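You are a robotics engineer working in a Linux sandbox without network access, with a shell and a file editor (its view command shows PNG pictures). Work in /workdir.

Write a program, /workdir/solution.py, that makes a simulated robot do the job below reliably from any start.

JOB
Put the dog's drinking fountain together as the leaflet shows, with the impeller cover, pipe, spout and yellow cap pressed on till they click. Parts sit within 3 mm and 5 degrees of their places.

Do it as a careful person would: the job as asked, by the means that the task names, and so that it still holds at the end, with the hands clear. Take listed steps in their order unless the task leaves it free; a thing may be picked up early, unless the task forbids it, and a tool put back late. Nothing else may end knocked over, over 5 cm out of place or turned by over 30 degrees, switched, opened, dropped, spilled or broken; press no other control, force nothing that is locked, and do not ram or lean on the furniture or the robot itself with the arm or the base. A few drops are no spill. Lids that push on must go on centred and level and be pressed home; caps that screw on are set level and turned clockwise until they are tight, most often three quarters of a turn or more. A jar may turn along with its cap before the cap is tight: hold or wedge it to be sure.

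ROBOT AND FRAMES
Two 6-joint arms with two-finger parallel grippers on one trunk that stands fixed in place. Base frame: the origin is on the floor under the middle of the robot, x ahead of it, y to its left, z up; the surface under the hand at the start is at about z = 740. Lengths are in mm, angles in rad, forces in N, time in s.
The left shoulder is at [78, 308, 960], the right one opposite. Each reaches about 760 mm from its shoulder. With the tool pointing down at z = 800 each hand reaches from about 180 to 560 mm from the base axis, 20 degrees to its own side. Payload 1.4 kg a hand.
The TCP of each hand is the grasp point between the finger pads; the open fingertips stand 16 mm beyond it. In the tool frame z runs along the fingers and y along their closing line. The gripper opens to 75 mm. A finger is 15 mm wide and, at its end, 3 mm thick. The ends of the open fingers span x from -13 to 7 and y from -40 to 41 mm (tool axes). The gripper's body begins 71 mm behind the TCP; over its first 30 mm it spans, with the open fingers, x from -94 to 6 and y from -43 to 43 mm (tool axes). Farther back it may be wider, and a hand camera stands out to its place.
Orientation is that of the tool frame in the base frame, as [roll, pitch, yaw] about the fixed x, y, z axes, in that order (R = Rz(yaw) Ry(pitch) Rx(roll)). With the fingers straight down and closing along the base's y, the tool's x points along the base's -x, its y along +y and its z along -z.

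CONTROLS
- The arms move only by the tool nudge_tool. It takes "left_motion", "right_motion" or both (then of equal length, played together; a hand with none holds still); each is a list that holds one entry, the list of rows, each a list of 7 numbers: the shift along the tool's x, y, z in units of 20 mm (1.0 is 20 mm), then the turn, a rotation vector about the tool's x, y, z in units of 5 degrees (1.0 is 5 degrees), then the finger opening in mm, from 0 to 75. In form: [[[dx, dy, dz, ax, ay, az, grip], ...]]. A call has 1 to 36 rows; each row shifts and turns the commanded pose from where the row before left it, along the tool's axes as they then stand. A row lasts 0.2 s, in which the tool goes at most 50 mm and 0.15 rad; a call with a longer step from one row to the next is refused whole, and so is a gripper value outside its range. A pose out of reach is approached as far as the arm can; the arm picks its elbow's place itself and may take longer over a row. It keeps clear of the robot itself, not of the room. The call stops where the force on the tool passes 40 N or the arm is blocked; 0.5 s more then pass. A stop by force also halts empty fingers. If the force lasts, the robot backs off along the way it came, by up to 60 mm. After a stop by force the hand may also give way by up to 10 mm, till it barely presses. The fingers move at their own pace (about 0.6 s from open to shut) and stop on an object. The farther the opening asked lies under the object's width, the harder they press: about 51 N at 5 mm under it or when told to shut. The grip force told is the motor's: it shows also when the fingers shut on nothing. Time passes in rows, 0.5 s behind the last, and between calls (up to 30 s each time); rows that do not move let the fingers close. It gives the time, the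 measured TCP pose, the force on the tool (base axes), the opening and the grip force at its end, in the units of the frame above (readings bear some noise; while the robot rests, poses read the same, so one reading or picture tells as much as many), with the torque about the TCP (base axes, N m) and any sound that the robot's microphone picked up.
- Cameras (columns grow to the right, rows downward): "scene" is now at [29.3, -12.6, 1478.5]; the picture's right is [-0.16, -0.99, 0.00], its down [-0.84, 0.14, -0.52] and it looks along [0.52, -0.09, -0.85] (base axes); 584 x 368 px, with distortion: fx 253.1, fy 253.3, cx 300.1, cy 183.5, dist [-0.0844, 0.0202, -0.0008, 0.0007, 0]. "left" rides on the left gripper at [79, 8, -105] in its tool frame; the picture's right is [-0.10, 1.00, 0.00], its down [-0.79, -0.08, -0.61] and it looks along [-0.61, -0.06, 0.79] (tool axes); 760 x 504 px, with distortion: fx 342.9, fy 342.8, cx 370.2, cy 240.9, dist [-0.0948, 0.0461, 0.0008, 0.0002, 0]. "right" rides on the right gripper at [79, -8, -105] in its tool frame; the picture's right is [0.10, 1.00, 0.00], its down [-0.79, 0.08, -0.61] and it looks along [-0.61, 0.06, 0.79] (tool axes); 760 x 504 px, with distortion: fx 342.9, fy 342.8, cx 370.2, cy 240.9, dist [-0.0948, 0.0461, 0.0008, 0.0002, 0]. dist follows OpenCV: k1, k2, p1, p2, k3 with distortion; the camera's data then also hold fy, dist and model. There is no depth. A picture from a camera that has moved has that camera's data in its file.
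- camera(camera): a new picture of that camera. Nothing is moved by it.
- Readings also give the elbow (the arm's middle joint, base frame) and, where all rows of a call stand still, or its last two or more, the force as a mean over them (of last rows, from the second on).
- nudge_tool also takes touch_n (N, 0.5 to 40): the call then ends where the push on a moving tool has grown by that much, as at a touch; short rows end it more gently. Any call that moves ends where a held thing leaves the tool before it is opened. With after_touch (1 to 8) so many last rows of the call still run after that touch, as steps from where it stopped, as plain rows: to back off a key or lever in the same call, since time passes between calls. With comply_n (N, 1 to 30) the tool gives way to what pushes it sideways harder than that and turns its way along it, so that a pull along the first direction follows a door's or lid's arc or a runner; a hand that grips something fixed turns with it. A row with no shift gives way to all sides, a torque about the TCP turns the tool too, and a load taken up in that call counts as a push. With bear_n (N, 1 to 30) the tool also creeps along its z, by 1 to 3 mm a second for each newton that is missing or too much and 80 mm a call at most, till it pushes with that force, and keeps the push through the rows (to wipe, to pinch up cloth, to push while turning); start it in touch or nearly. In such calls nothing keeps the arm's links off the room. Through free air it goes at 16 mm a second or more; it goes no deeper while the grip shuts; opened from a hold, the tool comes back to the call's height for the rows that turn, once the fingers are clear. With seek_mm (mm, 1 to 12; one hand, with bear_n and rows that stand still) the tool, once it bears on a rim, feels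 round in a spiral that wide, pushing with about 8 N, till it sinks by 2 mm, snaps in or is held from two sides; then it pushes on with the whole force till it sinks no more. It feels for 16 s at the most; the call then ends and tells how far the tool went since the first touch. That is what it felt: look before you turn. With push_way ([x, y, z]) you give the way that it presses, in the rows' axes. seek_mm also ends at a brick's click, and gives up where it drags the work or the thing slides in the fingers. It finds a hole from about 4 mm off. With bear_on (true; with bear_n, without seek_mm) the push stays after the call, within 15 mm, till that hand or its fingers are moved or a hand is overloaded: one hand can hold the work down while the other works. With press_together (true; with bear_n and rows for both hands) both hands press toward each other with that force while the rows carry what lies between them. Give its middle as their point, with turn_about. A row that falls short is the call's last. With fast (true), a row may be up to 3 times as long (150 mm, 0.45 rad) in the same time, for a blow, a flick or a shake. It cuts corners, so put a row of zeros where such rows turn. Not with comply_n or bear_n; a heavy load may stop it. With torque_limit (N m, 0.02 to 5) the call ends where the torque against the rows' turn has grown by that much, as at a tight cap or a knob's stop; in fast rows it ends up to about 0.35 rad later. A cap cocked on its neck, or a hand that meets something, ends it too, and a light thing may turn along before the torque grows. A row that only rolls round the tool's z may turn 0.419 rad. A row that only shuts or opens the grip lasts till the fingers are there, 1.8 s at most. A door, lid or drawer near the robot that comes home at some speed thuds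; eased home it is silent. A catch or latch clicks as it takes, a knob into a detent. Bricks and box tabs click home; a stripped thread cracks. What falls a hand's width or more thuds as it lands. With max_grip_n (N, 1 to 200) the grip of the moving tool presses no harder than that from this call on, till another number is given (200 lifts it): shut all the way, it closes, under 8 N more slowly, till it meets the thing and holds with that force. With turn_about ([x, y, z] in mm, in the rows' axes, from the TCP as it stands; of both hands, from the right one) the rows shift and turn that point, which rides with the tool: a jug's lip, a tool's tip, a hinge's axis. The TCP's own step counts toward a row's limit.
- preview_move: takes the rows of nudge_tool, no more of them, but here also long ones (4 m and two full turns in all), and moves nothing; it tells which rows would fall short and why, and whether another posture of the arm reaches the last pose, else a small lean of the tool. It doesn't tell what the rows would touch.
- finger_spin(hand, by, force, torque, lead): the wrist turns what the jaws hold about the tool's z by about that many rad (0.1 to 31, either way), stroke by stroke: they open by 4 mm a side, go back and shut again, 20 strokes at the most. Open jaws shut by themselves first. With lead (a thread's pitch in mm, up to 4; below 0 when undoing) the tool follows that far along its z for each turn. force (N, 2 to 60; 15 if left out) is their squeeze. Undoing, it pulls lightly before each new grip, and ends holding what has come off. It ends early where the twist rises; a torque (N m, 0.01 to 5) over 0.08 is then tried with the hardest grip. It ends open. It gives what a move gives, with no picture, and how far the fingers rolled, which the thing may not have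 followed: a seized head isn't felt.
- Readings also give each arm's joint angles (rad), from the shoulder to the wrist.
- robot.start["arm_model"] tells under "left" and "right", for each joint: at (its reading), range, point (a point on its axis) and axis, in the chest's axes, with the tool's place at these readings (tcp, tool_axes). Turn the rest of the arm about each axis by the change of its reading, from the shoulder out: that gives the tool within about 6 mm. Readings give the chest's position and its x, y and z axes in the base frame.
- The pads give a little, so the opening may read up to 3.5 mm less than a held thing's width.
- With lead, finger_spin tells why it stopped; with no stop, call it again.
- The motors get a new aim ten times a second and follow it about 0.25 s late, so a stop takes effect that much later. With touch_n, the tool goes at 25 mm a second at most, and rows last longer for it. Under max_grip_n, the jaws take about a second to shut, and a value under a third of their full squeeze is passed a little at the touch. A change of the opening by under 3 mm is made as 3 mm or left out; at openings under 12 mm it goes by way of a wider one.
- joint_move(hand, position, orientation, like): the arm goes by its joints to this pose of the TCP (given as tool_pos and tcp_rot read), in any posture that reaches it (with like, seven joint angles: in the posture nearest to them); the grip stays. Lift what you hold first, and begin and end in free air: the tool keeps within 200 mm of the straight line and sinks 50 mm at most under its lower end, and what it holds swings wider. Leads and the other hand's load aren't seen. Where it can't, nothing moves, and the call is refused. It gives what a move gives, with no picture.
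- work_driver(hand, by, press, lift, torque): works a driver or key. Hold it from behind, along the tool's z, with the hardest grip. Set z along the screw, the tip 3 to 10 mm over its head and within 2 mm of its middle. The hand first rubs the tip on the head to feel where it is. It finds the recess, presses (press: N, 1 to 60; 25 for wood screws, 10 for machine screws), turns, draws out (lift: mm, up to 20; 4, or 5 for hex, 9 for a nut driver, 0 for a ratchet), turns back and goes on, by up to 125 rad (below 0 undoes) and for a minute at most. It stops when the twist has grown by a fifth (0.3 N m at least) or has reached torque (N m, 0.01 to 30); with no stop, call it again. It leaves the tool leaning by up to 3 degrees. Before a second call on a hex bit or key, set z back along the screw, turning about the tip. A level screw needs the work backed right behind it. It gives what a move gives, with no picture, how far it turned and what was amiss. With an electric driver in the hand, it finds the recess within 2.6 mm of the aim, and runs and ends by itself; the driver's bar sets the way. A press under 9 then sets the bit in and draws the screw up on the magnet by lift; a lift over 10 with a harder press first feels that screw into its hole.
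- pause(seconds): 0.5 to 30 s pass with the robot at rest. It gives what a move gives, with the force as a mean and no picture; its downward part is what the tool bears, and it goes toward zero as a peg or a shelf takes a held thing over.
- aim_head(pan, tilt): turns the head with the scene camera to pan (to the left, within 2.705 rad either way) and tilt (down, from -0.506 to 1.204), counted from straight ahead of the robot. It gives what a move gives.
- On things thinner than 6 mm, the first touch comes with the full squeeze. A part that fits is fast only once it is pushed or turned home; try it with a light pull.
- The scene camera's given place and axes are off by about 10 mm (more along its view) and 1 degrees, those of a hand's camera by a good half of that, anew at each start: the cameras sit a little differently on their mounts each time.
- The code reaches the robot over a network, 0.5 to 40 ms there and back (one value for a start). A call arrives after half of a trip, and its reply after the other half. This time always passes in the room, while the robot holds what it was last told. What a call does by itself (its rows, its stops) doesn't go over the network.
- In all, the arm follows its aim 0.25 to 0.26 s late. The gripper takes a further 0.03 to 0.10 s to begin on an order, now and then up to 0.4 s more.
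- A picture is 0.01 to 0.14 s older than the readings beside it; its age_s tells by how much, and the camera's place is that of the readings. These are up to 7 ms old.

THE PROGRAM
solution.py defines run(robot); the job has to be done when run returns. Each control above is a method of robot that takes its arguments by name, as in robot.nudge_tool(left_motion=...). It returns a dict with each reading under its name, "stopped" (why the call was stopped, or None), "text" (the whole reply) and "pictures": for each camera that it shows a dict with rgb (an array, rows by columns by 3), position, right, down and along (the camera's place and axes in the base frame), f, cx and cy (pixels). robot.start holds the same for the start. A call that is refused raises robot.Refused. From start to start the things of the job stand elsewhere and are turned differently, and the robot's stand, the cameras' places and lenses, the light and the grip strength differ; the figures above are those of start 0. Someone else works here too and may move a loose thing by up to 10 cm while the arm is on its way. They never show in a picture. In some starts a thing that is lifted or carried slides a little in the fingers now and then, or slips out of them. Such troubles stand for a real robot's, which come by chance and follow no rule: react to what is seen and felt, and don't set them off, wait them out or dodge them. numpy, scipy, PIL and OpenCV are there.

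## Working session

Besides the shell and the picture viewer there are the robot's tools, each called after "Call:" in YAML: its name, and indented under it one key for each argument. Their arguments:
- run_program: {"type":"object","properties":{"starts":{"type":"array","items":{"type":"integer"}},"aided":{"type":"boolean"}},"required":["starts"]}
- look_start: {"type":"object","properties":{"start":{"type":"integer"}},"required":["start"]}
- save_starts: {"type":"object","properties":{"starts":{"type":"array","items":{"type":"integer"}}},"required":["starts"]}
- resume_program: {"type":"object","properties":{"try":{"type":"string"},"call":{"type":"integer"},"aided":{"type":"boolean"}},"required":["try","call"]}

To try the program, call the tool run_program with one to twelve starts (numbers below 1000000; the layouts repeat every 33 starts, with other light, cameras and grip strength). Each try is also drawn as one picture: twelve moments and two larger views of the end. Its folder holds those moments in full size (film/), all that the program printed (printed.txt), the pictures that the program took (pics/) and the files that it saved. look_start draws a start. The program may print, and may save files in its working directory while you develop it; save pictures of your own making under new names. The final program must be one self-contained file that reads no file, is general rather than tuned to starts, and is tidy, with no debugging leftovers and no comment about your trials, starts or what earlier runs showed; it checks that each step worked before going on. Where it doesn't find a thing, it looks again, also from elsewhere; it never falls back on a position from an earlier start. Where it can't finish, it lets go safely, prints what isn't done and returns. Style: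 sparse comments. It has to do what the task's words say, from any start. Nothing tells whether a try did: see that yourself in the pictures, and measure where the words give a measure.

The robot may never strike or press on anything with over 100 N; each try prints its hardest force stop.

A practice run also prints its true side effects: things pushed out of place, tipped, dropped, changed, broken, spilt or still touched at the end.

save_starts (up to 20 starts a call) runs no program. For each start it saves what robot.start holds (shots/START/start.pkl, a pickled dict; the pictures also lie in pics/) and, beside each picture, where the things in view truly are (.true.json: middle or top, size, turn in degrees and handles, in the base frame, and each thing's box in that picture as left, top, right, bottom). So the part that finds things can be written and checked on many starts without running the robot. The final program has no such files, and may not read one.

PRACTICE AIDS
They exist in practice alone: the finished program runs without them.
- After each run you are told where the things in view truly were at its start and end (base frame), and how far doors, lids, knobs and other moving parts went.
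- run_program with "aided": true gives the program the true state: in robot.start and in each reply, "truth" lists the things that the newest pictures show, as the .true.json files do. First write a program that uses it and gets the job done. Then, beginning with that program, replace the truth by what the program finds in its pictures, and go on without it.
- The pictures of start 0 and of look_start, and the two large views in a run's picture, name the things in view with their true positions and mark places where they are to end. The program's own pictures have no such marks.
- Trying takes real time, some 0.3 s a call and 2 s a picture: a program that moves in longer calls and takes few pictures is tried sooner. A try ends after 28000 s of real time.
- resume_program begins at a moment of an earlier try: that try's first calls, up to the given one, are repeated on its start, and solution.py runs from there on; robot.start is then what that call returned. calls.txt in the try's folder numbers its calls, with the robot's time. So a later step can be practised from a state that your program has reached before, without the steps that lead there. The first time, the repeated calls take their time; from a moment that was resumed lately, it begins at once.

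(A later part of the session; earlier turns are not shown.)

```bash
cd /workdir && cat src/f_scene.py
```

```text
class Shot:
    """A hand camera's picture with the readings beside it."""

    def __init__(self, hand, picture, q, width):
        self.hand, self.picture, self.q, self.width = hand, picture, q, width


class Scene:
    """What is known of the table, and the ways to learn it from pictures."""
    CELL = 4.
    CORNER = np.array([200., -760.])
    GRID = CORNER + CELL * np.indices((140, 350)).transpose(1, 2, 0)

    def __init__(self, arms, pictures):
        self.tracker = Tracker()
        self.tools, self.cameras, self.white = {}, {}, {}
        for hand, arm in arms.items():
            view = View(pictures[hand])
            view.T = inv(arm.pose) @ view.T
            fit = Fit(view, Fingers(arm.width), np.eye(4), doubt(np.eye(4), 5, 5, .01, .01, view.T[:3, 3]))
            tool = self.tools[hand] = Tool(self.tracker, arm.chain, arm.q)
            T = tool.T @ inv(fit.T) @ view.T
            self.cameras[hand] = Body(self.tracker)
            self.cameras[hand].put(T, doubt(T, .3, .6, .005, .003, tool.T[:3, 3]), tool)
        self.basin, self.boards = Body(self.tracker, BASIN), []
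        self.parts = [Body(self.tracker, shape) for shape in
                      (MOTOR, IMPELLER, COVER, RING, PIPE, PLATE, FILTER, FILTER, DISH, SPOUT, CAP)]
        self.firm = self.leaflet = None

    def bodies(self):
        return [body for body in (self.basin, *self.boards, *self.parts) if body.local is not None]

    def floor(self, xy):
        z = np.full(np.shape(xy)[:-1], TABLE)
        for board in self.boards:
            z[(abs((xy - board.T[:2, 3]) @ board.T[:2, :2]) < BOARD.half).all(-1)] = TABLE + BOARD.height
        if self.basin.local is not None:
            decks = [8.] + [DECKS[part.shape] for part in self.parts if part.seated and part.shape in DECKS]
            z[norm(xy - self.basin.T[:2, 3]) < BASIN.radius] = TABLE + max(decks)
        return z

    def in_basin(self, part):
        return norm(part.centre[:2] - self.basin.T[:2, 3]) < BASIN.radius

    def view(self, shot):
        view, tool = View(shot.picture, self.white[shot.hand]), self.tools[shot.hand]
        tool.moved(shot.q)
        view.T, view.hand, view.width = self.cameras[shot.hand].T, shot.hand, shot.width
        view.cover(app(tool.T, hand_blocks(shot.width)[:-2]), 3)
        return view

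    def fit(self, view, body, T, prior):
        in_front, shapes = None, [body.shape]
        if body.parent is self.tools[view.hand]:
            back = inv(body.parent.T)
            if body.shape.soft:
                shapes = [Squashed(body.shape, inv(back @ T), min((view.width + pad) / (2 * body.shape.radius), 1))
                          for pad in (0, 1.2, 2.4)]

            def in_front(X):
                X = app(back, X)
                return (X[:, 0] > 7) | (abs(X[:, 1]) < view.width / 2 - 1.5)
        others = [other for other in self.bodies() if other is not body and other.shape is not BOARD]
        by_colour = .25 if body.parent and body.shape in (MOTOR, IMPELLER, COVER, PIPE) else .6
        return max((Fit(view, shape, T, prior, others, in_front, by_colour) for shape in shapes), key=lambda fit: fit.score)

    def looseness(self, body):
        """How a body moves when it moves unnoticed."""
        if body.shape in (BASIN, BOARD):
            return doubt(body.T, 4, .05, .001, .02 * (body.shape is BOARD) + .001)
        spin = .05 if body.shape is PLATE else .001
        if body.home:
            return doubt(body.T, .3, .3, .003, spin)
        if body.seated:
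            return doubt(body.T, 1, 3, .03, spin)
        if body.parent:
            return doubt(body.T, 1.5, 4, .08, spin, body.parent.T[:3, 3])
        return doubt(body.T, 4, 1.5, .06, spin)

    def observe(self, view, bodies=None):
        """Fits the bodies that the view should show, and counts it against those that it doesn't."""
        camera = self.cameras[view.hand]
        for body in self.bodies() if bodies is None else bodies:
            view.T = camera.T
            if not view.faces(body.centre, body.shape.reach):
                continue
            T, loose = body.apparent(camera)[0], self.looseness(body)
            prior = body.covariance(camera) + doubt(T, .4, .4, .3 / body.shape.reach)
            fit = self.fit(view, body, T, prior + .02 * loose)
            if fit.count < 16 or fit.share < .2:
                continue
            if fit.score < .8 * max(body.seen, .5):
                fit = max(fit, self.fit(view, body, T, prior + loose), key=lambda f: f.score - .05 * (f is not fit))
            if fit.score > body.shape.likely:
                body.absorb(fit, camera, loose)
            elif fit.share > .5 or body is self.basin and fit.count > 80:
                body.missed += 1
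        view.T = camera.T

    def recapture(self, part, view):
        """Looks for a held or seated part that may have slid or tipped."""
        middle, camera = shift(*part.shape.middle), self.cameras[view.hand]
        turns = [(a, b) for b in (0, .22, .45) for a in np.arange(8 if b else 1) * np.pi / 4]
        best = part.shape.sure if part.missed else part.seen + .04, None
        for z in (0, -9, 9):
            for a, b in turns:
                T = shift(0, 0, z) @ part.apparent(camera)[0] @ middle @ turn(2, a) @ turn(1, b) @ turn(2, -a) @ inv(middle)
                fit = self.fit(view, part, T, doubt(T, 2.5, 3.5, .07, pivot=app(T, part.shape.middle)))
                if fit.score - .1 * b > best[0] and fit.share > .3:
                    best = fit.score - .1 * b, fit.T
        if best[1] is not None:
            part.put(best[1], doubt(best[1], 2, 3, .05), part.parent)
            self.observe(view, [part])

    def paint(self, shots, colours, z):
        """Maps over the table of how much these colours show at height z."""
        X = np.dstack([self.GRID, np.full(self.GRID.shape[:2], z)])
        total, count = 0, .3
        for shot in shots:
            view = self.view(shot)
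            if 'sky' not in colours:
                view.cover(app(self.basin.T, BASIN.drum())[None], 1)
            i, shown = view.index(view.project(X))[0], view.shows(X)
            weight = shown * (400 / norm(X - view.T[:3, 3])) ** 2
            total = total + weight * np.array([view.maps[CHANNEL[colour]].ravel()[i] / 255 for colour in colours])
            count = count + weight
        return total / count

    def balance(self, shots):
        """Takes each camera's white from the bright part of the table."""
        X = np.dstack([self.GRID, np.full(self.GRID.shape[:2], TABLE)])[30:110:2, 60:-60:2].reshape(-1, 3)
        for hand in HANDS:
            views = [View(shot.picture) for shot in shots if shot.hand == hand]
            rgb = np.vstack([view.image.reshape(-1, 3)[view.index(view.project(X[view.shows(X)]))[0]] for view in views])
            low, high = np.percentile(rgb.min(1), [65, 92])
            self.white[hand] = np.median(rgb[(rgb.min(1) >= low) & (rgb.min(1) <= high)], 0)

    def find_basin(self, shots):
        sky = ndimage.gaussian_filter(self.paint(shots, ['sky'], TABLE + 50)[0], 45 / self.CELL)
        T = BASIN.resting(self.GRID[np.unravel_index(sky.argmax(), sky.shape)], TABLE)
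        self.basin.put(T, doubt(T, 25, .05, .001))
        self.basin.seen = 0.
        for shot in sorted(shots, key=lambda shot: -Outline(self.view(shot), BASIN, T).count):
            self.observe(self.view(shot), [self.basin])
        return self.basin.seen > BASIN.likely

    def follow_basin(self, view):
        """Searches round about for a basin that is not where it was."""
        T = self.basin.T
        fits = [self.fit(view, self.basin, shift(x, y, 0) @ T, doubt(T, 20, .5, .003))
                for x in range(-90, 91, 45) for y in range(-90, 91, 45)]
        fit = max(fits, key=lambda fit: fit.score * (fit.count > 60))
        if fit.score > BASIN.sure and fit.count > 60:
            self.basin.put(BASIN.resting(fit.T[:2, 3], TABLE, T[:3, :3]), doubt(T, 4, .05, .001))
            self.observe(view)

    def find_boards(self, shots):
        wood, bare = self.paint(shots, ['wood', 'table'], TABLE + BOARD.height / 2)
        around, yaws, scores = self.CELL * (np.indices((101, 101)).T - 50)[..., ::-1], np.arange(-90, 90, 3) * DEG, []
        for yaw in yaws:
            out = (abs(around @ turn(2, yaw)[:2, :2]) - BOARD.half).max(-1)
            kernel = np.clip(-out / 4, -1, 1) * np.where(abs(out) < 20, 1, .2 * (out < 0))
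            scores.append(cv2.filter2D(wood, -1, kernel / kernel.clip(0).sum(), borderType=cv2.BORDER_CONSTANT))
        scores = np.array(scores)
        while scores.max() > .3:
            k, i, j = np.unravel_index(scores.argmax(), scores.shape)
            scores[:, norm(self.GRID - self.GRID[i, j]) < 240] = 0
            T = shift(*self.GRID[i, j], TABLE) @ turn(2, yaws[k])
            self.boards.append(Body(self.tracker, BOARD))
            self.boards[-1].put(T, doubt(T, 4, .05, .001, .03))
        covered = (self.floor(self.GRID) > TABLE) | (norm(self.GRID - self.basin.T[:2, 3]) < 125)
        labels = ndimage.label(ndimage.binary_erosion((bare > .6) | ndimage.binary_dilation(covered, iterations=4),
                                                      iterations=9))[0]
        self.firm = np.isin(labels, labels[covered & (labels > 0)]) & (self.GRID[..., 0] < self.basin.T[0, 3] + 60)
        for shot in shots:
            self.observe(self.view(shot))

    def find_leaflet(self, shots):
        start = shift(*self.basin.T[:3, 3])
        views = sorted(map(self.view, shots), key=lambda view: -Outline(view, LEAFLET, start @ shift(170, 0, 0)).count)[:3]
        best = .3
        for x in range(110, 270, 40):
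            for y in range(-120, 121, 60):
                T, scores = start @ shift(x, y, 0), []
                for view, spread in zip(views, (22, 5, 5)):
                    fit = Fit(view, LEAFLET, T, doubt(T, spread, 1, .01, .04), [self.basin])
                    T = fit.T
                    scores.append(fit.score)
                    if fit.score < .7 * best:
                        break
                if sum(scores) / 3 > best:
                    best, self.leaflet = sum(scores) / 3, aligned(shift(0, 0, TABLE - T[2, 3]) @ T)

    def sweep(self, view, shape, R, wanted):
        """How well the view shows the shape, turned by R, resting on each half cell that is wanted."""
        scores = np.zeros([2 * n for n in wanted.shape], np.float32)
        offsets = self.CELL / 2 * np.indices((20, 20)).reshape(2, -1).T
        colours = list({channel for channel in shape.lathes[0].paint if channel})
        for i, j in np.argwhere(wanted.reshape(-1, 10, wanted.shape[1] // 10, 10).any((1, 3))) * 10:
            xy = self.GRID[i, j] + offsets
            places, middle = np.c_[xy, self.floor(xy)], np.r_[xy.mean(0), TABLE + 5]
            pixels = view.index(view.project(places + shape.middle))[0][view.shows(places + shape.middle)]
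            if norm(middle - view.T[:3, 3]) > 680 or not len(pixels) or \
                    min(view.maps[channel].ravel()[pixels].max() for channel in colours) < 90:
                continue
            line = Outline(view, shape, shape.resting(middle[:2], middle[2], R), in_front=lambda X: True)
            if line.share > .5:
                keep = np.random.default_rng(0).permutation(len(line.X))[:90]
                edges, paint = line.match(view.project(np.float32(line.X[keep] + (places - middle)[:, None])), keep)
                scores[2 * i:2 * i + 20, 2 * j:2 * j + 20] = (edges * (.15 + paint)).reshape(20, 20)
        return ndimage.maximum_filter(scores, 5)

    def attitudes(self, shape, odd):
        """Turns in which the shape may rest on a level surface: upright, or else the odd ones."""
        if not odd:
            return [np.eye(3)]
        lying = [(turn(2, yaw) @ turn(1, shape.lying))[:3, :3] for yaw in np.arange(12) * np.pi / 6]
        return lying * (shape not in (PLATE, DISH)) + [DOWN] * (shape not in (PIPE, RING))

    def guesses(self, shape, xy, odd):
        """Poses with covariances that a part near xy may have, also where it rides on a board's edge."""
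        found = []
        for R in self.attitudes(shape, odd):
            lying = abs(R[2, 2]) < .5
            for yaw in np.arange(6) * np.pi / 6 if shape is PLATE else [0]:
                T = shape.resting(xy, self.floor(xy), R @ turn(2, yaw)[:3, :3])
                lean = .17 if lying else min(.04, 1 / shape.radius)
                found.append((T, doubt(T, 3, 3, lean, .2 if shape is PLATE else .001, app(T, shape.middle))))
                for board in self.boards * (not lying):
                    local = (xy - board.T[:2, 3]) @ board.T[:2, :2]
                    out = abs(local) - BOARD.half
                    if -7 < out.max() < shape.radius - 3:
                        way = unit(board.T[:3, :2] @ (np.sign(local) * np.clip(out - out.max() + 6, 0, 6)))
                        angle = np.arcsin(min(BOARD.height / (shape.radius + max(out.max(), 2)), .6))
                        T = shape.resting(xy, TABLE, rod(np.cross(UP, way) * angle) @ T[:3, :3])
                        found.append((T, doubt(T, 3, 2, angle / 3, .2 if shape is PLATE else .001, app(T, shape.middle))))
        return found

    def judge(self, part, xy, views, odd):
        """The best of those poses by the views that show the place best: score, pose, covariance."""
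        X = np.r_[xy, TABLE + 15] + 15 * np.vstack([np.eye(3), -np.eye(3)])
        hidden = [BASIN.hides(app(inv(self.basin.T), view.T[:3, 3]), app(inv(self.basin.T), X), 1) for view in views]
        quality = [(view.shows(X) & ~h).mean() ** 2 / norm(X[0] - view.T[:3, 3]) for view, h in zip(views, hidden)]
        views = [views[i] for i in np.argsort(quality)[::-1][:3] if quality[i] > .45 * max(quality)]
        usual = [Outline(view, part.shape, part.shape.resting(xy, self.floor(xy))).total for view in views]
        best = 0, None, None
        for T, prior in self.guesses(part.shape, xy, odd):
            scores, spread = [], prior
            for view, total in zip(views, usual):
                fit = self.fit(view, part, T, spread)
                richness = (fit.total + 3) / (total + 3)
                scores.append(fit.score * min(richness ** .7, 1.1) * min(fit.share / .5, 1) - .004 * fit.surprise - .04 * odd)
                if np.mean(scores) < .75 * best[0]:
                    break
                if fit.score:
                    T = fit.T
                    spread = np.linalg.inv(np.linalg.inv(spread) + fit.information / 6) + doubt(T, 1.5, 1.5, .01)
            if scores and np.mean(scores) > best[0]:
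                best = np.mean(scores), T, prior
        return best

    def settle(self, part, view, least=0.):
        """Decides by a near view how a loose part rests, searching round about if it has moved; tells if it is seen."""
        xy, tracked = part.centre[:2], 0 if part.missed else part.seen
        if tracked and self.in_basin(part):
            return True
        score, T, prior = max((self.judge(part, xy, [view], odd) for odd in (False, True)), key=lambda found: found[0])
        if max(score, tracked) < part.shape.sure:
            if not self.find(part, [view], norm(self.GRID - xy) < 150, max(least, tracked)):
                return tracked > 0
        elif part.missed or score > (tracked + .02 if tilt(part.T) < 40 * DEG else .6 * tracked) \
                and T[:3, 2] @ part.T[:3, 2] < np.cos(8 * DEG if tilt(part.T) < 40 * DEG else 30 * DEG):
            part.put(T, prior)
        else:
            return True
        self.observe(view, [part])
        return True

    def free(self, part):
        """Cells in which no other thing stands; the basin counts as open once the part has been carried."""
        cells = np.ones(self.GRID.shape[:2], bool)
        if self.leaflet is not None:
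            local = (self.GRID - self.leaflet[:2, 3]) @ self.leaflet[:2, :2]
            cells = (local[..., 0] < 0) | (abs(local[..., 1]) > 215 + local[..., 0])
        for other in self.bodies():
            if other is not part and other.shape is not BOARD and other.parent is None:
                distance = norm(self.GRID - other.centre[:2])
                cells &= (distance > other.shape.radius + .4 * part.shape.radius) | \
                    (other is self.basin and part.carried) & (distance < 88 - .4 * part.shape.radius)
        return cells

    def find(self, part, views, wanted, least=0.):
        """Searches these views for a loose part among the wanted cells."""
        wanted, least, best = wanted & self.free(part), max(least, part.shape.likely), (0, None, None)
        fine = wanted.repeat(2, 0).repeat(2, 1)
        for odd in (False, True):
            turns = self.attitudes(part.shape, odd)[::-2]
            scores = np.max([np.sort([self.sweep(view, part.shape, R, wanted) for view in views], 0)[-3:].mean(0)
                             for R in turns], 0)
            scores = ndimage.gaussian_filter(scores, 1) * fine
            top = scores.max()
            for _ in range(4):
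                i, j = np.unravel_index(scores.argmax(), scores.shape)
                if scores[i, j] <= .7 * top:
                    break
                xy = self.CORNER + self.CELL / 2 * np.array([i, j])
                for trial in (False, True):
                    score, T, prior = self.judge(part, xy, views, trial)
                    score += .3 * (scores[i, j] - top)
                    best = max(best, (score, T, prior), key=lambda found: found[0])
                    if score > part.shape.sure + .1:
                        break
                scores[max(i - 10, 0):i + 11, max(j - 10, 0):j + 11] = 0
            if best[0] > part.shape.sure:
                break
        if best[0] > least:
            part.put(*best[1:])
            part.seen = best[0]
        return best[0] > least

    def near_boards(self, margin):
        out = [(abs((self.GRID - board.T[:2, 3]) @ board.T[:2, :2]) - BOARD.half).max(-1) for board in self.boards]
        return np.min(out, 0) < margin if len(out) == 2 else np.ones(self.GRID.shape[:2], bool)

    def survey(self, shots, parts, margin):
        views = [self.view(shot) for shot in shots]
        order = (RING, SPOUT, CAP, FILTER, DISH, PLATE, MOTOR, COVER, IMPELLER, PIPE)
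        for part in sorted(parts, key=lambda part: order.index(part.shape)):
            self.find(part, views, self.near_boards(margin / 2 if part.shape is PIPE else margin))
        doubtful = [part for part in parts if part.local is None or part.seen < part.shape.sure]
        for shot in shots:
            self.observe(self.view(shot))
        return doubtful
```

```bash
cd /workdir && cat src/b_shapes.py src/c_vision.py
```

```text
# ---------------------------------------------------------------- shapes

# Mean and spread of log(red / green), log(blue / green) and log(brightness), against the table.
COLOURS = {
    'sky': ((-.28, .19, -.6), (.11, .08, .45)),
    'black': ((.02, 0, -1.4), (.12, .14, .55)),
    'white': ((.01, -.01, 0), (.05, .06, .35)),
    'grey': ((.01, .03, -.6), (.05, .06, .3)),
    'steel': ((.01, .03, -.35), (.05, .06, .28)),
    'blue': ((-.5, .6, -.9), (.25, .2, .5)),
    'green': ((-.36, -.62, -1.2), (.2, .2, .55)),
    'teal': ((-.8, 0, -.85), (.3, .1, .5)),
    'yellow': ((.2, -1.2, -.6), (.12, .3, .5)),
    'wood': ((.24, -.48, -.3), (.08, .14, .4)),
    'table': ((0, 0, -.03), (.04, .05, .22)),
}
WAYS = 8
CHANNEL = {name: WAYS + i for i, name in enumerate(COLOURS)}
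PLAIN, ROUND, SHARP = 0, 1, 2


class Lathe:
    """A solid of revolution. Rows (r, z, kind of edge[, colour from here on]) run out, up and back in."""

    def __init__(self, rows, x=0.):
        self.at = np.array([x, 0., 0.])
        self.a = np.array([row[:2] for row in rows], float)
        self.edge = np.array([row[2] for row in rows])
        self.paint, colour = [], None
        for row in rows:
            colour = row[3] if len(row) > 3 else colour
            self.paint.append(CHANNEL.get(colour))
        self.d = np.roll(self.a, -1, 0) - self.a
        self.length = norm(self.d)
        self.normal = self.d[:, ::-1] * [1, -1] / self.length[:, None]
        self.convex = (np.roll(self.normal, 1, 0) * self.d).sum(1) < 0

    def features(self, eye, step):
        """Rows of point, tangent and channel (-1 on an edge, else its colour) that face the eye."""
        eye = eye - self.at
        rho, toward = np.hypot(*eye[:2]) + 1e-9, np.arctan2(eye[1], eye[0])
        limit = self.normal[:, 0] * self.a[:, 0] - self.normal[:, 1] * (eye[2] - self.a[:, 1])
        out = []

        def circle(r, gap):
            n = int(np.clip(2 * np.pi * r / gap, 6, 120))
            return (np.arange(n) + .5) * 2 * np.pi / n

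        def facing(i, angle, by=0.):
            return self.normal[i, 0] * rho * np.cos(angle) > limit[i] + by

        def add(rz, angle, along, channel):
            c, s = np.cos(angle + toward), np.sin(angle + toward)
            t = (-s, c, 0) if along is None else (along[0] * c, along[0] * s, along[1])
            out.append(np.stack(np.broadcast_arrays(rz[..., 0] * c, rz[..., 0] * s, rz[..., 1], *t, channel), -1))

        for i, rz in enumerate(self.a):
            if self.edge[i]:
                angle = circle(rz[0], step)
                below, above = facing(i - 1, angle), facing(i, angle)
                add(rz, angle[(below != above) & self.convex[i] | below & above & (self.edge[i] == SHARP)], None, -1)
            n = int(self.length[i] / step + .5)
            if n and self.edge[i] and self.edge[(i + 1) % len(self.a)] and abs(limit[i]) < self.normal[i, 0] * rho:
                side = np.arccos(limit[i] / (self.normal[i, 0] * rho))
                for angle in (side, -side):
                    add(rz + (np.arange(n)[:, None] + .5) / n * self.d[i], angle, unit(self.d[i]), -1)
            if self.paint[i] and self.length[i] > .6 * step:
                gap = max(step, self.a[:, 0].max() / 4)
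                n = int(self.length[i] / gap) + 1
                for f in (np.arange(n) + .5) / n:
                    angle = circle(rz[0] + f * self.d[i, 0], gap)
                    add(rz + f * self.d[i], angle[facing(i, angle, .25 * norm(eye))], None, self.paint[i])
        out = np.vstack(out)
        out[:, :3] += self.at
        return out

    def hides(self, eye, X, slack):
        """Whether the solid stands between the eye and each point."""
        e, D = eye - self.at, X - eye
        A, B, C = (D[:, :2] ** 2).sum(1)[:, None], (D[:, :2] @ e[:2])[:, None], e[:2] @ e[:2]
        nr, nz = self.normal.T
        k, dz = nr * self.a[:, 0] + nz * (self.a[:, 1] - e[2]), D[:, 2:]
        a, b = nr ** 2 * A - (nz * dz) ** 2, nr ** 2 * B + k * nz * dz
        flat = abs(nr) < 1e-6
        disc = np.where(flat, 0, b * b - a * (nr ** 2 * C - k ** 2))
        hidden = np.zeros(len(X), bool)
        with np.errstate(all='ignore'):
            for t in ((-b + np.sqrt(disc)) / a, (-b - np.sqrt(disc)) / a):
                r, z = np.sqrt(A * t * t + 2 * B * t + C) - self.a[:, 0], e[2] + t * dz - self.a[:, 1]
                along = nr * z - nz * r
                hidden |= ((t > 0) & (t < 1 - slack / norm(D)[:, None]) & (along >= 0) & (along <= self.length)
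                           & (abs(nr * r + nz * z) < 1e-3) & (flat | (disc > 1e-7 * b * b))).any(1)
        return hidden

    def distance(self, X):
        """From points to the solid; below zero inside it."""
        X = X - self.at
        p = np.c_[np.hypot(X[:, 0], X[:, 1]), X[:, 2]][:, None] - self.a
        f = np.clip((p * self.d).sum(2) / self.length ** 2, 0, 1)
        gap = norm(p - f[..., None] * self.d)[:, self.a[:, 0] * 2 + self.d[:, 0] > 0].min(1)
        crosses = ((p[..., 1] < 0) != (p[..., 1] < self.d[:, 1])) & ((p * self.normal).sum(2) * self.d[:, 1] < 0)
        return np.where(crosses.sum(1) % 2, -gap, gap)


class Shape:
    """A part: its solids, the half width and band of heights where it is gripped, and the score that proves it seen."""

    def __init__(self, name, lathes, grip=None, sure=.42, soft=False, lying=90 * DEG):
        self.name, self.lathes = name, lathes
        self.radius, self.height = lathes[0].a.max(0)
        self.middle = UP * self.height / 2
        self.reach = np.hypot(self.radius, self.height / 2)
        self.grip, self.soft, self.lying = grip, soft, lying
        self.sure, self.likely = sure, max(sure - .12, .3)

    def features(self, eye, step):
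        F = np.vstack([lathe.features(eye, step) for lathe in self.lathes])
        return F[~self.hides(eye, F[:, :3], .4)]

    def hides(self, eye, X, slack):
        return np.any([lathe.hides(eye, X, slack) for lathe in self.lathes], 0)

    def distance(self, X):
        return np.min([lathe.distance(X) for lathe in self.lathes], 0)

    def drum(self):
        """Points round its foot and its top."""
        a = np.arange(16) * np.pi / 8
        return np.vstack([np.c_[self.radius * np.cos(a), self.radius * np.sin(a), 0 * a + z] for z in (0, self.height)])

    def lowest(self, R):
        r, z = self.lathes[0].a.T
        return (z * R[2, 2] - r * np.hypot(R[2, 0], R[2, 1])).min()

    def resting(self, xy, floor, R=np.eye(3)):
        """Pose with the middle over xy and the lowest point on the floor."""
        return frame(R, [*(xy - (R @ self.middle)[:2]), floor - self.lowest(R)])


class Squashed:
    """A soft shape in a grip, shrunk by a factor along the closing line; that is the y axis of the given frame."""

    def __init__(self, shape, grip, factor):
        self.shape, self.middle = shape, shape.middle
        self.A = grip @ np.diag([1, factor, 1, 1]) @ inv(grip)

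    def features(self, eye, step):
        F = self.shape.features(app(np.linalg.inv(self.A), eye), step)
        return np.c_[app(self.A, F[:, :3]), F[:, 3:6] @ self.A[:3, :3].T, F[:, 6]]


class Board:
    """A drying board."""
    name, half, height, radius, reach = 'board', np.array([125., 135.]), 9., 184., 184.
    middle, likely = UP * height / 2, .3

    def features(self, eye, step):
        rows = [[x, y, self.height, 1, 0, 0, CHANNEL['wood']] for x in range(-105, 106, 35) for y in range(-105, 106, 35)]
        for out, along in ((0, 1), (1, 0)):
            for side in (1, -1):
                for at in np.arange(18 - self.half[along], self.half[along] - 18, 2 * step):
                    row = np.array([0, 0, self.height * (side * eye[out] < self.half[out] + 10), 0, 0, 0, -1.])
                    row[[out, along, 3 + along]] = side * self.half[out], at, 1
                    rows.append(row)
        return np.array(rows)

    def distance(self, X):
        d = abs(X - self.middle) - [*self.half, self.height / 2]
        return norm(np.maximum(d, 0)) + np.minimum(d.max(1), 0)


class Leaflet:
    """The sheet that leans back behind the parts: its outline, its dark band and its round picture."""
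    rise, across = np.array([np.sin(.45), 0, np.cos(.45)]), np.array([0., 1., 0.])
    middle = 146 * rise

    def features(self, eye, step):
        rows = [(u, v, 1, 0, -1) for v in (3, 294) for u in range(-200, 201, 12)]
        rows += [(u, v, 0, 1, -1) for u in (-210, 210) for v in range(8, 290, 10)]
        rows += [(u, v, 1, 0, -1) for v in (183, 246) for u in range(-195, 115, 16)]
        for a in np.arange(0, 6.2, .3):
            for r, channel in ((35, -1), (22, CHANNEL['grey'])):
                rows.append((r * np.cos(a) - 120, r * np.sin(a) + 46, -np.sin(a), np.cos(a), channel))
        rows, plane = np.array(rows), np.array([self.across, self.rise])
        return np.c_[rows[:, :2] @ plane, rows[:, 2:4] @ plane, rows[:, 4]]

    def distance(self, X):
        return np.max([X @ np.cross(self.rise, self.across), abs(X[:, 1]) - 210, X[:, 2] - 265], 0)


BOARD, LEAFLET = Board(), Leaflet()
SEAT_OFFSET = 52.
SEAT = [(21.5, 3.8, PLAIN), (24.4, 3.8, ROUND), (24.4, 9.6, SHARP), (22.7, 9.6, ROUND), (21.5, 7.8, SHARP)]
BASIN = Shape('basin', [Lathe([
    (0, 0, PLAIN), (86, 0, PLAIN), (87.6, 3, ROUND), (90.1, 6, ROUND, 'sky'), (94, 30, ROUND), (95.8, 79, ROUND),
    (95.8, 90, ROUND), (94.5, 92, SHARP), (91.4, 92, SHARP), (89.9, 66, SHARP), (82.9, 66, SHARP), (80, 12, PLAIN),
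    (76, 8, PLAIN), (25.5, 8, ROUND), (25.5, 17, SHARP), (23.5, 17, ROUND), (21.7, 14.8, SHARP), (21.7, 8, PLAIN),
    (0, 8, PLAIN)])])
MOTOR = Shape('motor', [Lathe([
    (0, 0, PLAIN, 'black'), (19.8, 0, ROUND), (20.5, .5, SHARP), (20.5, 23.7, SHARP), (12.5, 23.7, ROUND),
    (12.5, 26, ROUND), (11.5, 28, SHARP), (8.9, 28, SHARP), (7.9, 26.5, PLAIN), (7.9, 10, PLAIN), (0, 10, PLAIN)])],
    (20.8, 12, 23), .36)
IMPELLER = Shape('impeller', [Lathe([
    (0, 0, PLAIN, 'black'), (6.5, 0, ROUND), (7.2, .6, SHARP), (7.2, 18.1, ROUND, 'white'), (11.1, 18.1, SHARP),
    (11.1, 20, ROUND), (8, 20, PLAIN), (8, 28, PLAIN), (0, 29, PLAIN)])], (11, 16, 28), .4, lying=78 * DEG)
COVER = Shape('impeller cover', [Lathe([
    (13, 0, SHARP, 'grey'), (16.2, 0, ROUND), (16.9, .5, SHARP), (16.9, 17.4, ROUND), (15.6, 19, SHARP),
    (5.3, 19, SHARP), (5.3, 29.8, ROUND), (4.4, 31, ROUND, None), (3.2, 31, SHARP), (3.2, 17, PLAIN),
    (13, 17, PLAIN)])], (16.9, 5, 17), .4)
RING = Shape('foam ring', [Lathe([
    (17.7, 1, SHARP, 'blue'), (19, 0, PLAIN), (27.1, 0, ROUND), (27.9, .9, SHARP), (27.9, 22.9, SHARP),
    (27, 24, ROUND), (17.7, 24, SHARP, None)])], (27.9, 6, 23), .52, soft=True)
PIPE = Shape('pipe', [Lathe([
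    (6, 0, SHARP, 'white'), (8.2, 0, ROUND), (8.8, .3, SHARP), (8.8, 75, ROUND), (7.6, 77, ROUND, None),
    (6.3, 77, SHARP)])], (8.8, 40, 70))
PLATE = Shape('filter plate', [Lathe([
    (9.6, 2.3, SHARP, 'white'), (12, 0, PLAIN), (88, 0, PLAIN), (89, 3.2, ROUND), (89, 3.8, SHARP), (15, 3.8, SHARP),
    (15, 22.8, ROUND), (14, 24, SHARP, None), (9.6, 24, SHARP)]), Lathe(SEAT, SEAT_OFFSET), Lathe(SEAT, -SEAT_OFFSET)],
    (15, 9, 23))
FILTER = Shape('carbon filter', [Lathe([
    (0, 0, PLAIN, 'green'), (20, 0, ROUND), (20.9, 1, SHARP), (20.9, 16.7, SHARP), (19.5, 18, ROUND),
    (17.4, 18, SHARP, 'black'), (0, 18, PLAIN)])], (20.9, 7.5, 17), .45)
DISH = Shape('dish', [Lathe([
    (9.8, 6.9, SHARP, 'steel'), (12, 0, PLAIN), (90, 0, PLAIN), (97.1, 5.9, ROUND), (97.1, 11.9, SHARP),
    (93, 11.9, PLAIN), (90, 8.2, PLAIN), (17.9, 8.2, SHARP), (17.9, 24.6, SHARP), (17.1, 26, ROUND, None),
    (9.8, 26, SHARP)])], (17.9, 11.5, 25), .38)
SPOUT = Shape('spout', [Lathe([
    (0, 0, PLAIN, 'teal'), (24.6, 0, ROUND), (25.8, .7, SHARP), (25.8, 10.3, ROUND), (23.7, 14.8, ROUND),
    (21.8, 16, ROUND), (14.6, 19.5, ROUND), (4.8, 19.9, SHARP), (4.8, 26.5, ROUND), (3.9, 28, ROUND, None),
    (2.9, 28, SHARP), (2.9, 19, PLAIN), (0, 19, PLAIN)])], (25.8, 2.5, 11), .48)
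CAP = Shape('yellow cap', [Lathe([
    (0, 10, PLAIN), (5, 10, PLAIN), (5, 0, SHARP, 'yellow'), (9.9, 0, ROUND), (10.9, .7, SHARP), (10.9, 11.8, ROUND),
    (9, 16, SHARP), (0, 16, PLAIN)])], (10.9, 3, 13))
DECKS = {PLATE: 69.8, DISH: 94.2}

TIP = 16.5
FINGER = [(TIP, -6, 2.5), (0, -23, 5.2), (-13, -38, 7.6), (-37, -62, 17.5), (-50, -88, 23), (-68, -88, 28)]
HAND = [(-94, 8, 46, -65, -101), (-80, -8, 36, -101, -240), (8, 66, 15, -100, -128), (64, 95, 22, -89, -122)]


def hand_blocks(width):
    """The fingers, body, wrist and camera as convex blocks of eight corners, in the tool frame."""
    blocks = [[(x, side * (width / 2 + y), z) for z, far, thick in pair for x in (7, far) for y in (0, thick)]
              for side in (1, -1) for pair in zip(FINGER, FINGER[1:])]
    blocks += [[(x, y, z) for z in (z0, z1) for x in (x0, x1) for y in (-half, half)] for x0, x1, half, z0, z1 in HAND]
    return np.array(blocks, float).reshape(-1, 2, 2, 2, 3)


@lru_cache(None)
def hand_points(width):
    points = []
    for block in hand_blocks(width):
        f = [np.linspace(0, 1, int(norm(np.diff(block, axis=i)).max() / 13) + 2) for i in range(3)]
        grid = np.einsum('ai,bj,ck,ijkx->abcx', *(np.c_[1 - t, t] for t in f), block)
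        grid[1:-1, 1:-1, 1:-1] = np.nan
        points.append(grid[~np.isnan(grid[..., 0])])
    return np.vstack(points)


class Fingers:
    """The edges of the open fingers, by which a hand's camera is placed on its mount."""
    LINES = [[(7, 2.3, 14), (7, 5.2, 0), (7, 7.6, -13), (7, 12.6, -24.6), (7, 18.6, -40), (7, 23.8, -52)],
             [(-2, 0, 14.6), (-15.5, .1, 2.2), (-25.3, .65, -8.6), (-35.1, 1.3, -19), (-45, 1.9, -30)],
             [(7, .3, TIP), (7, 1.8, TIP)]]
    middle, reach = np.zeros(3), 60.

    def __init__(self, width):
        lines = [np.add(line, [0, width / 2, 0]) * [1, side, 1] for line in self.LINES for side in (1, -1)]
        self.rows = np.array([[*(a + f * (b - a)), *unit(b - a), -1] for line in lines for a, b in zip(line, line[1:])
                              for f in np.linspace(.1, .9, 5)])

    def features(self, eye, step):
        return self.rows


# ---------------------------------------------------------------- vision

class View:
    """One picture, with maps of its edges by direction and of its colours."""

    def __init__(self, picture, white=None):
        self.rgb = picture['rgb']
        self.focal = np.array([picture['f'], picture['fy']])
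        self.centre = np.array([picture['cx'], picture['cy']])
        self.dist = [float(k) for k in picture['dist']]
        self.T = frame(Rotation.from_matrix(np.c_[picture['right'], picture['down'], picture['along']]).as_matrix(),
                       picture['position'])
        self.size = np.array(self.rgb.shape[1::-1])
        self.open = np.ones(self.rgb.shape[:2], np.uint8)
        self.image = cv2.GaussianBlur(self.rgb.astype(np.float32), (0, 0), .7)
        self.maps = np.zeros((WAYS + len(COLOURS), *self.open.shape), np.uint8)
        self.map_edges()
        if white is not None:
            self.map_colours(white)

    def map_edges(self):
        smooth = cv2.GaussianBlur(self.image, (0, 0), .7)
        gx, gy = cv2.Sobel(smooth, -1, 1, 0, scale=1 / 8), cv2.Sobel(smooth, -1, 0, 1, scale=1 / 8)
        xx, xy, yy = (cv2.transform(a * b, np.ones((1, 3))) for a, b in ((gx, gx), (gx, gy), (gy, gy)))
        self.faint = 1.5 + 2 * np.sqrt(np.percentile((xx + yy)[::4, ::4], 30))
        for k in range(WAYS):
            c, s = np.float32([np.cos(k * np.pi / WAYS), np.sin(k * np.pi / WAYS)])
            across = c * c * xx + 2 * c * s * xy + s * s * yy
            strength = np.maximum(across - 2 * (xx + yy - across), 0) / (xx + yy + np.float32(self.faint ** 2))
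            self.maps[k] = 255 * cv2.GaussianBlur(strength, (0, 0), 1.)

    def tones(self, white):
        logs = np.log(cv2.GaussianBlur(self.image, (0, 0), 1.) / np.float32(white) + np.float32(.04))
        return cv2.transform(logs, np.array([[1, -1, 0], [0, -1, 1], [1 / 3, 1 / 3, 1 / 3]]))

    def map_colours(self, white):
        tones = self.tones(white)
        for name, (mean, spread) in COLOURS.items():
            off = cv2.transform(tones, np.c_[np.eye(3), -np.array(mean)] / np.array(spread)[:, None])
            self.maps[CHANNEL[name]] = 255 / (1 + cv2.transform(off * off, np.ones((1, 3)) / 5) ** 3)

    def project(self, X):
        Y = (X - self.T[:3, 3].astype(X.dtype)) @ self.T[:3, :3].astype(X.dtype)
        z = np.maximum(Y[..., 2], 1)
        x, y = Y[..., 0] / z, Y[..., 1] / z
        k1, k2, p1, p2, _ = self.dist
        r = np.minimum(x * x + y * y, 3)
        g = 1 + r * (k1 + k2 * r) + 2 * (p1 * y + p2 * x)
        return np.stack([x * g + p2 * r, y * g + p1 * r], -1) * self.focal.astype(X.dtype) + self.centre.astype(X.dtype)

    def cover(self, blocks, margin):
        """Marks what these convex blocks hide."""
        for block in blocks.reshape(len(blocks), -1, 3):
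            a, b = np.triu_indices(len(block), 1)
            X = np.linspace(block[a], block[b], 7).reshape(-1, 3)
            X = X[app(inv(self.T), X)[:, 2] > 12]
            if len(X):
                hull = cv2.convexHull(np.rint(self.project(X)).astype(np.int32))
                cv2.fillConvexPoly(self.open, hull, 0)
                cv2.polylines(self.open, [hull], True, 0, 2 * margin)

    def index(self, u):
        """Flat index of each pixel, and whether it lies in the picture."""
        x, y = (np.clip(u[..., i] + .5, 1, self.size[i] - 2).astype(np.int32) for i in (0, 1))
        return y * int(self.size[0]) + x, (x > 1) & (y > 1) & (x < self.size[0] - 2) & (y < self.size[1] - 2)

    def shows(self, X):
        i, inside = self.index(self.project(X))
        return inside & (self.open.ravel()[i] > 0)

    def faces(self, centre, reach):
        """Whether some of this ball may lie in the picture."""
        Y = app(inv(self.T), centre)
        return Y[2] > 0 and (abs(Y[:2]) < .6 * self.size / self.focal * Y[2] + 1.4 * reach).all()

    def peaks(self, u, n, reach):
        """Offsets along the normals n at which edges cross them, and how clear each is (0 to 1)."""
        offsets = np.arange(-reach - 1, reach + 1.1, .5)
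        line = u[:, None] + offsets[:, None] * n[:, None]
        left, middle, right = (cv2.remap(self.image, (line + a * n[:, None, ::-1] * [1, -1]).astype(np.float32), None,
                                         cv2.INTER_CUBIC, borderMode=cv2.BORDER_REPLICATE) for a in (-1.2, 0, 1.2))
        profile = (left + middle + right) / 3
        g = norm(profile[:, 2:] - profile[:, :-2])
        before, g, after = g[:, :-2], g[:, 1:-1], g[:, 2:]
        where = offsets[2:-2] + .25 * np.clip((before - after) / np.minimum(before - 2 * g + after, -1e-6), -1, 1)
        clear = g * g / (g * g + self.faint ** 2 + 2 * norm(left - right)[:, 2:-2] ** 2 / 2.4 ** 2)
        return where, clear * ((g > before) & (g >= after)) * (.4 + .6 * g / (g.max(1, keepdims=True) + 1e-6))


class Outline:
    """What a view would show of a shape in a pose: edge points with their normals, and coloured points."""

    def __init__(self, view, shape, T, others=(), in_front=None, pixels=4.):
        self.view, self.T = view, T
        eye = view.T[:3, 3]
        self.range = norm(app(T, shape.middle) - eye)
        F = shape.features(app(inv(T), eye), pixels * self.range / view.focal[0])
        X = app(T, F[:, :3])
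        seen = view.shows(X)
        if in_front:
            seen |= in_front(X) & view.index(view.project(X))[1]
        for other in others:
            back = inv(other.T)
            ray, to = unit(X - eye), app(other.T, other.shape.middle) - eye
            near = seen & (norm(np.cross(ray, to)) < other.shape.reach)
            if near.any():
                seen[near] = ~other.shape.hides(app(back, eye), app(back, X[near]), 1.5)
        self.edge = F[seen, 6] < 0
        self.count, self.total = self.edge.sum(), (F[:, 6] < 0).sum()
        self.share = self.count / max(self.total, 1)
        self.X = X[seen]
        self.u = view.project(self.X)
        self.slope = np.stack([view.project(self.X + .01 * e) - self.u for e in np.eye(3)], -1) / .01
        self.normal = unit(np.einsum('nij,nj->ni', self.slope, F[seen, 3:6] @ T[:3, :3].T))[:, ::-1] * [1, -1]
        way = np.rint(np.arctan2(self.normal[:, 1], self.normal[:, 0]) * WAYS / np.pi) % WAYS
        self.channel = np.where(self.edge, way, F[seen, 6]).astype(np.int32)
        self.motion = np.concatenate([self.slope, np.cross((self.X - T[:3, 3])[:, None], self.slope)], 2)
        self.weight = np.where(self.edge, 1 / max(self.count, 1), 1 / max(len(self.X) - self.count, 1))

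    def match(self, u, keep=slice(None), masked=True):
        """How well the picture bears out the edges and the colours at these pixels (each 0 to 1)."""
        i, ok = self.view.index(u)
        if masked:
            ok &= self.view.open.ravel()[i] > 0
        value = self.view.maps.ravel()[i + self.channel[keep] * self.view.open.size] * ok
        edge = self.edge[keep]
        return [value[..., k].sum(-1) / (255. * max(k.sum(), 1)) for k in (edge, ~edge)]

    def explore(self, prior, masked):
        """The small motion within the prior that matches best, by annealed sampling."""
        rng = np.random.default_rng(0)
        keep = rng.permutation(len(self.X))[:160]
        motion = self.motion[keep].reshape(-1, 6)
        spread, stiff = motion.T @ motion / len(motion), np.linalg.inv(prior)
        wide = np.sqrt(np.trace(spread @ prior))
        best, scatter = np.zeros((1, 6)), 1.7 * prior
        for n, pixels in ((int(np.clip(40 * wide ** 2, 300, 6000)), 2.), (900, 1.), (600, .5), (300, .5)):
            x = np.repeat(best, n // len(best), 0)
            x = np.vstack([best, x + rng.standard_normal(x.shape) @ np.linalg.cholesky(scatter).T])
            edges, colours = self.match(self.u[keep] + (x @ motion.T).reshape(len(x), -1, 2), keep, masked)
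            score = edges + .4 * colours - .004 * ((x @ stiff) * x).sum(1)
            best = x[np.argsort(-score)[:n // 100 + 5]]
            scatter = np.linalg.inv(2 * stiff + spread / pixels ** 2)
        return best[0]


class Fit:
    """The pose of a shape that best explains one view, near a guess with a covariance."""

    def __init__(self, view, shape, guess, prior, others=(), in_front=None, by_colour=.6):
        self.T, self.score, self.surprise = guess, 0., 0.
        stiff = np.linalg.inv(prior)
        for blur in (None, 1.5, .8):
            line = Outline(view, shape, self.T, others, in_front)
            self.count, self.total, self.share = line.count, line.total, line.share
            if line.count < 10:
                return
            if blur is None:
                self.T = nudged(guess, line.explore(prior, in_front is None))
                continue
            n = line.normal[line.edge]
            where, clear = view.peaks(line.u[line.edge], n, 4)
            slope = np.einsum('ni,nij->nj', n, line.motion[line.edge])
            x, gone = np.zeros(6), between(guess, self.T)
            for sigma in np.linspace(blur, .6 * blur + .2, 4):
                weight = clear * np.exp(-.5 * ((where - (slope @ x)[:, None]) / sigma) ** 2)
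                total = weight.sum(1)
                trust = total / (total + .2) * 4 / (1 + line.count / 50)
                self.information = slope.T @ (slope * trust[:, None])
                pull = slope.T @ (trust * (weight * where).sum(1) / (total + 1e-9))
                x = np.linalg.solve(self.information + stiff, pull - stiff @ gone)
            self.T = nudged(self.T, x)
        self.moved = between(guess, self.T)
        self.surprise = self.moved @ stiff @ self.moved
        self.support = weight.max(1).mean()
        self.colour = line.match(line.u, masked=False)[1] if line.count < len(line.X) else .7
        self.score = self.support * (1 - by_colour + by_colour * self.colour)
        self.range, self.ray = line.range, unit(app(self.T, shape.middle) - view.T[:3, 3])
        self.pull = stiff @ self.moved
```

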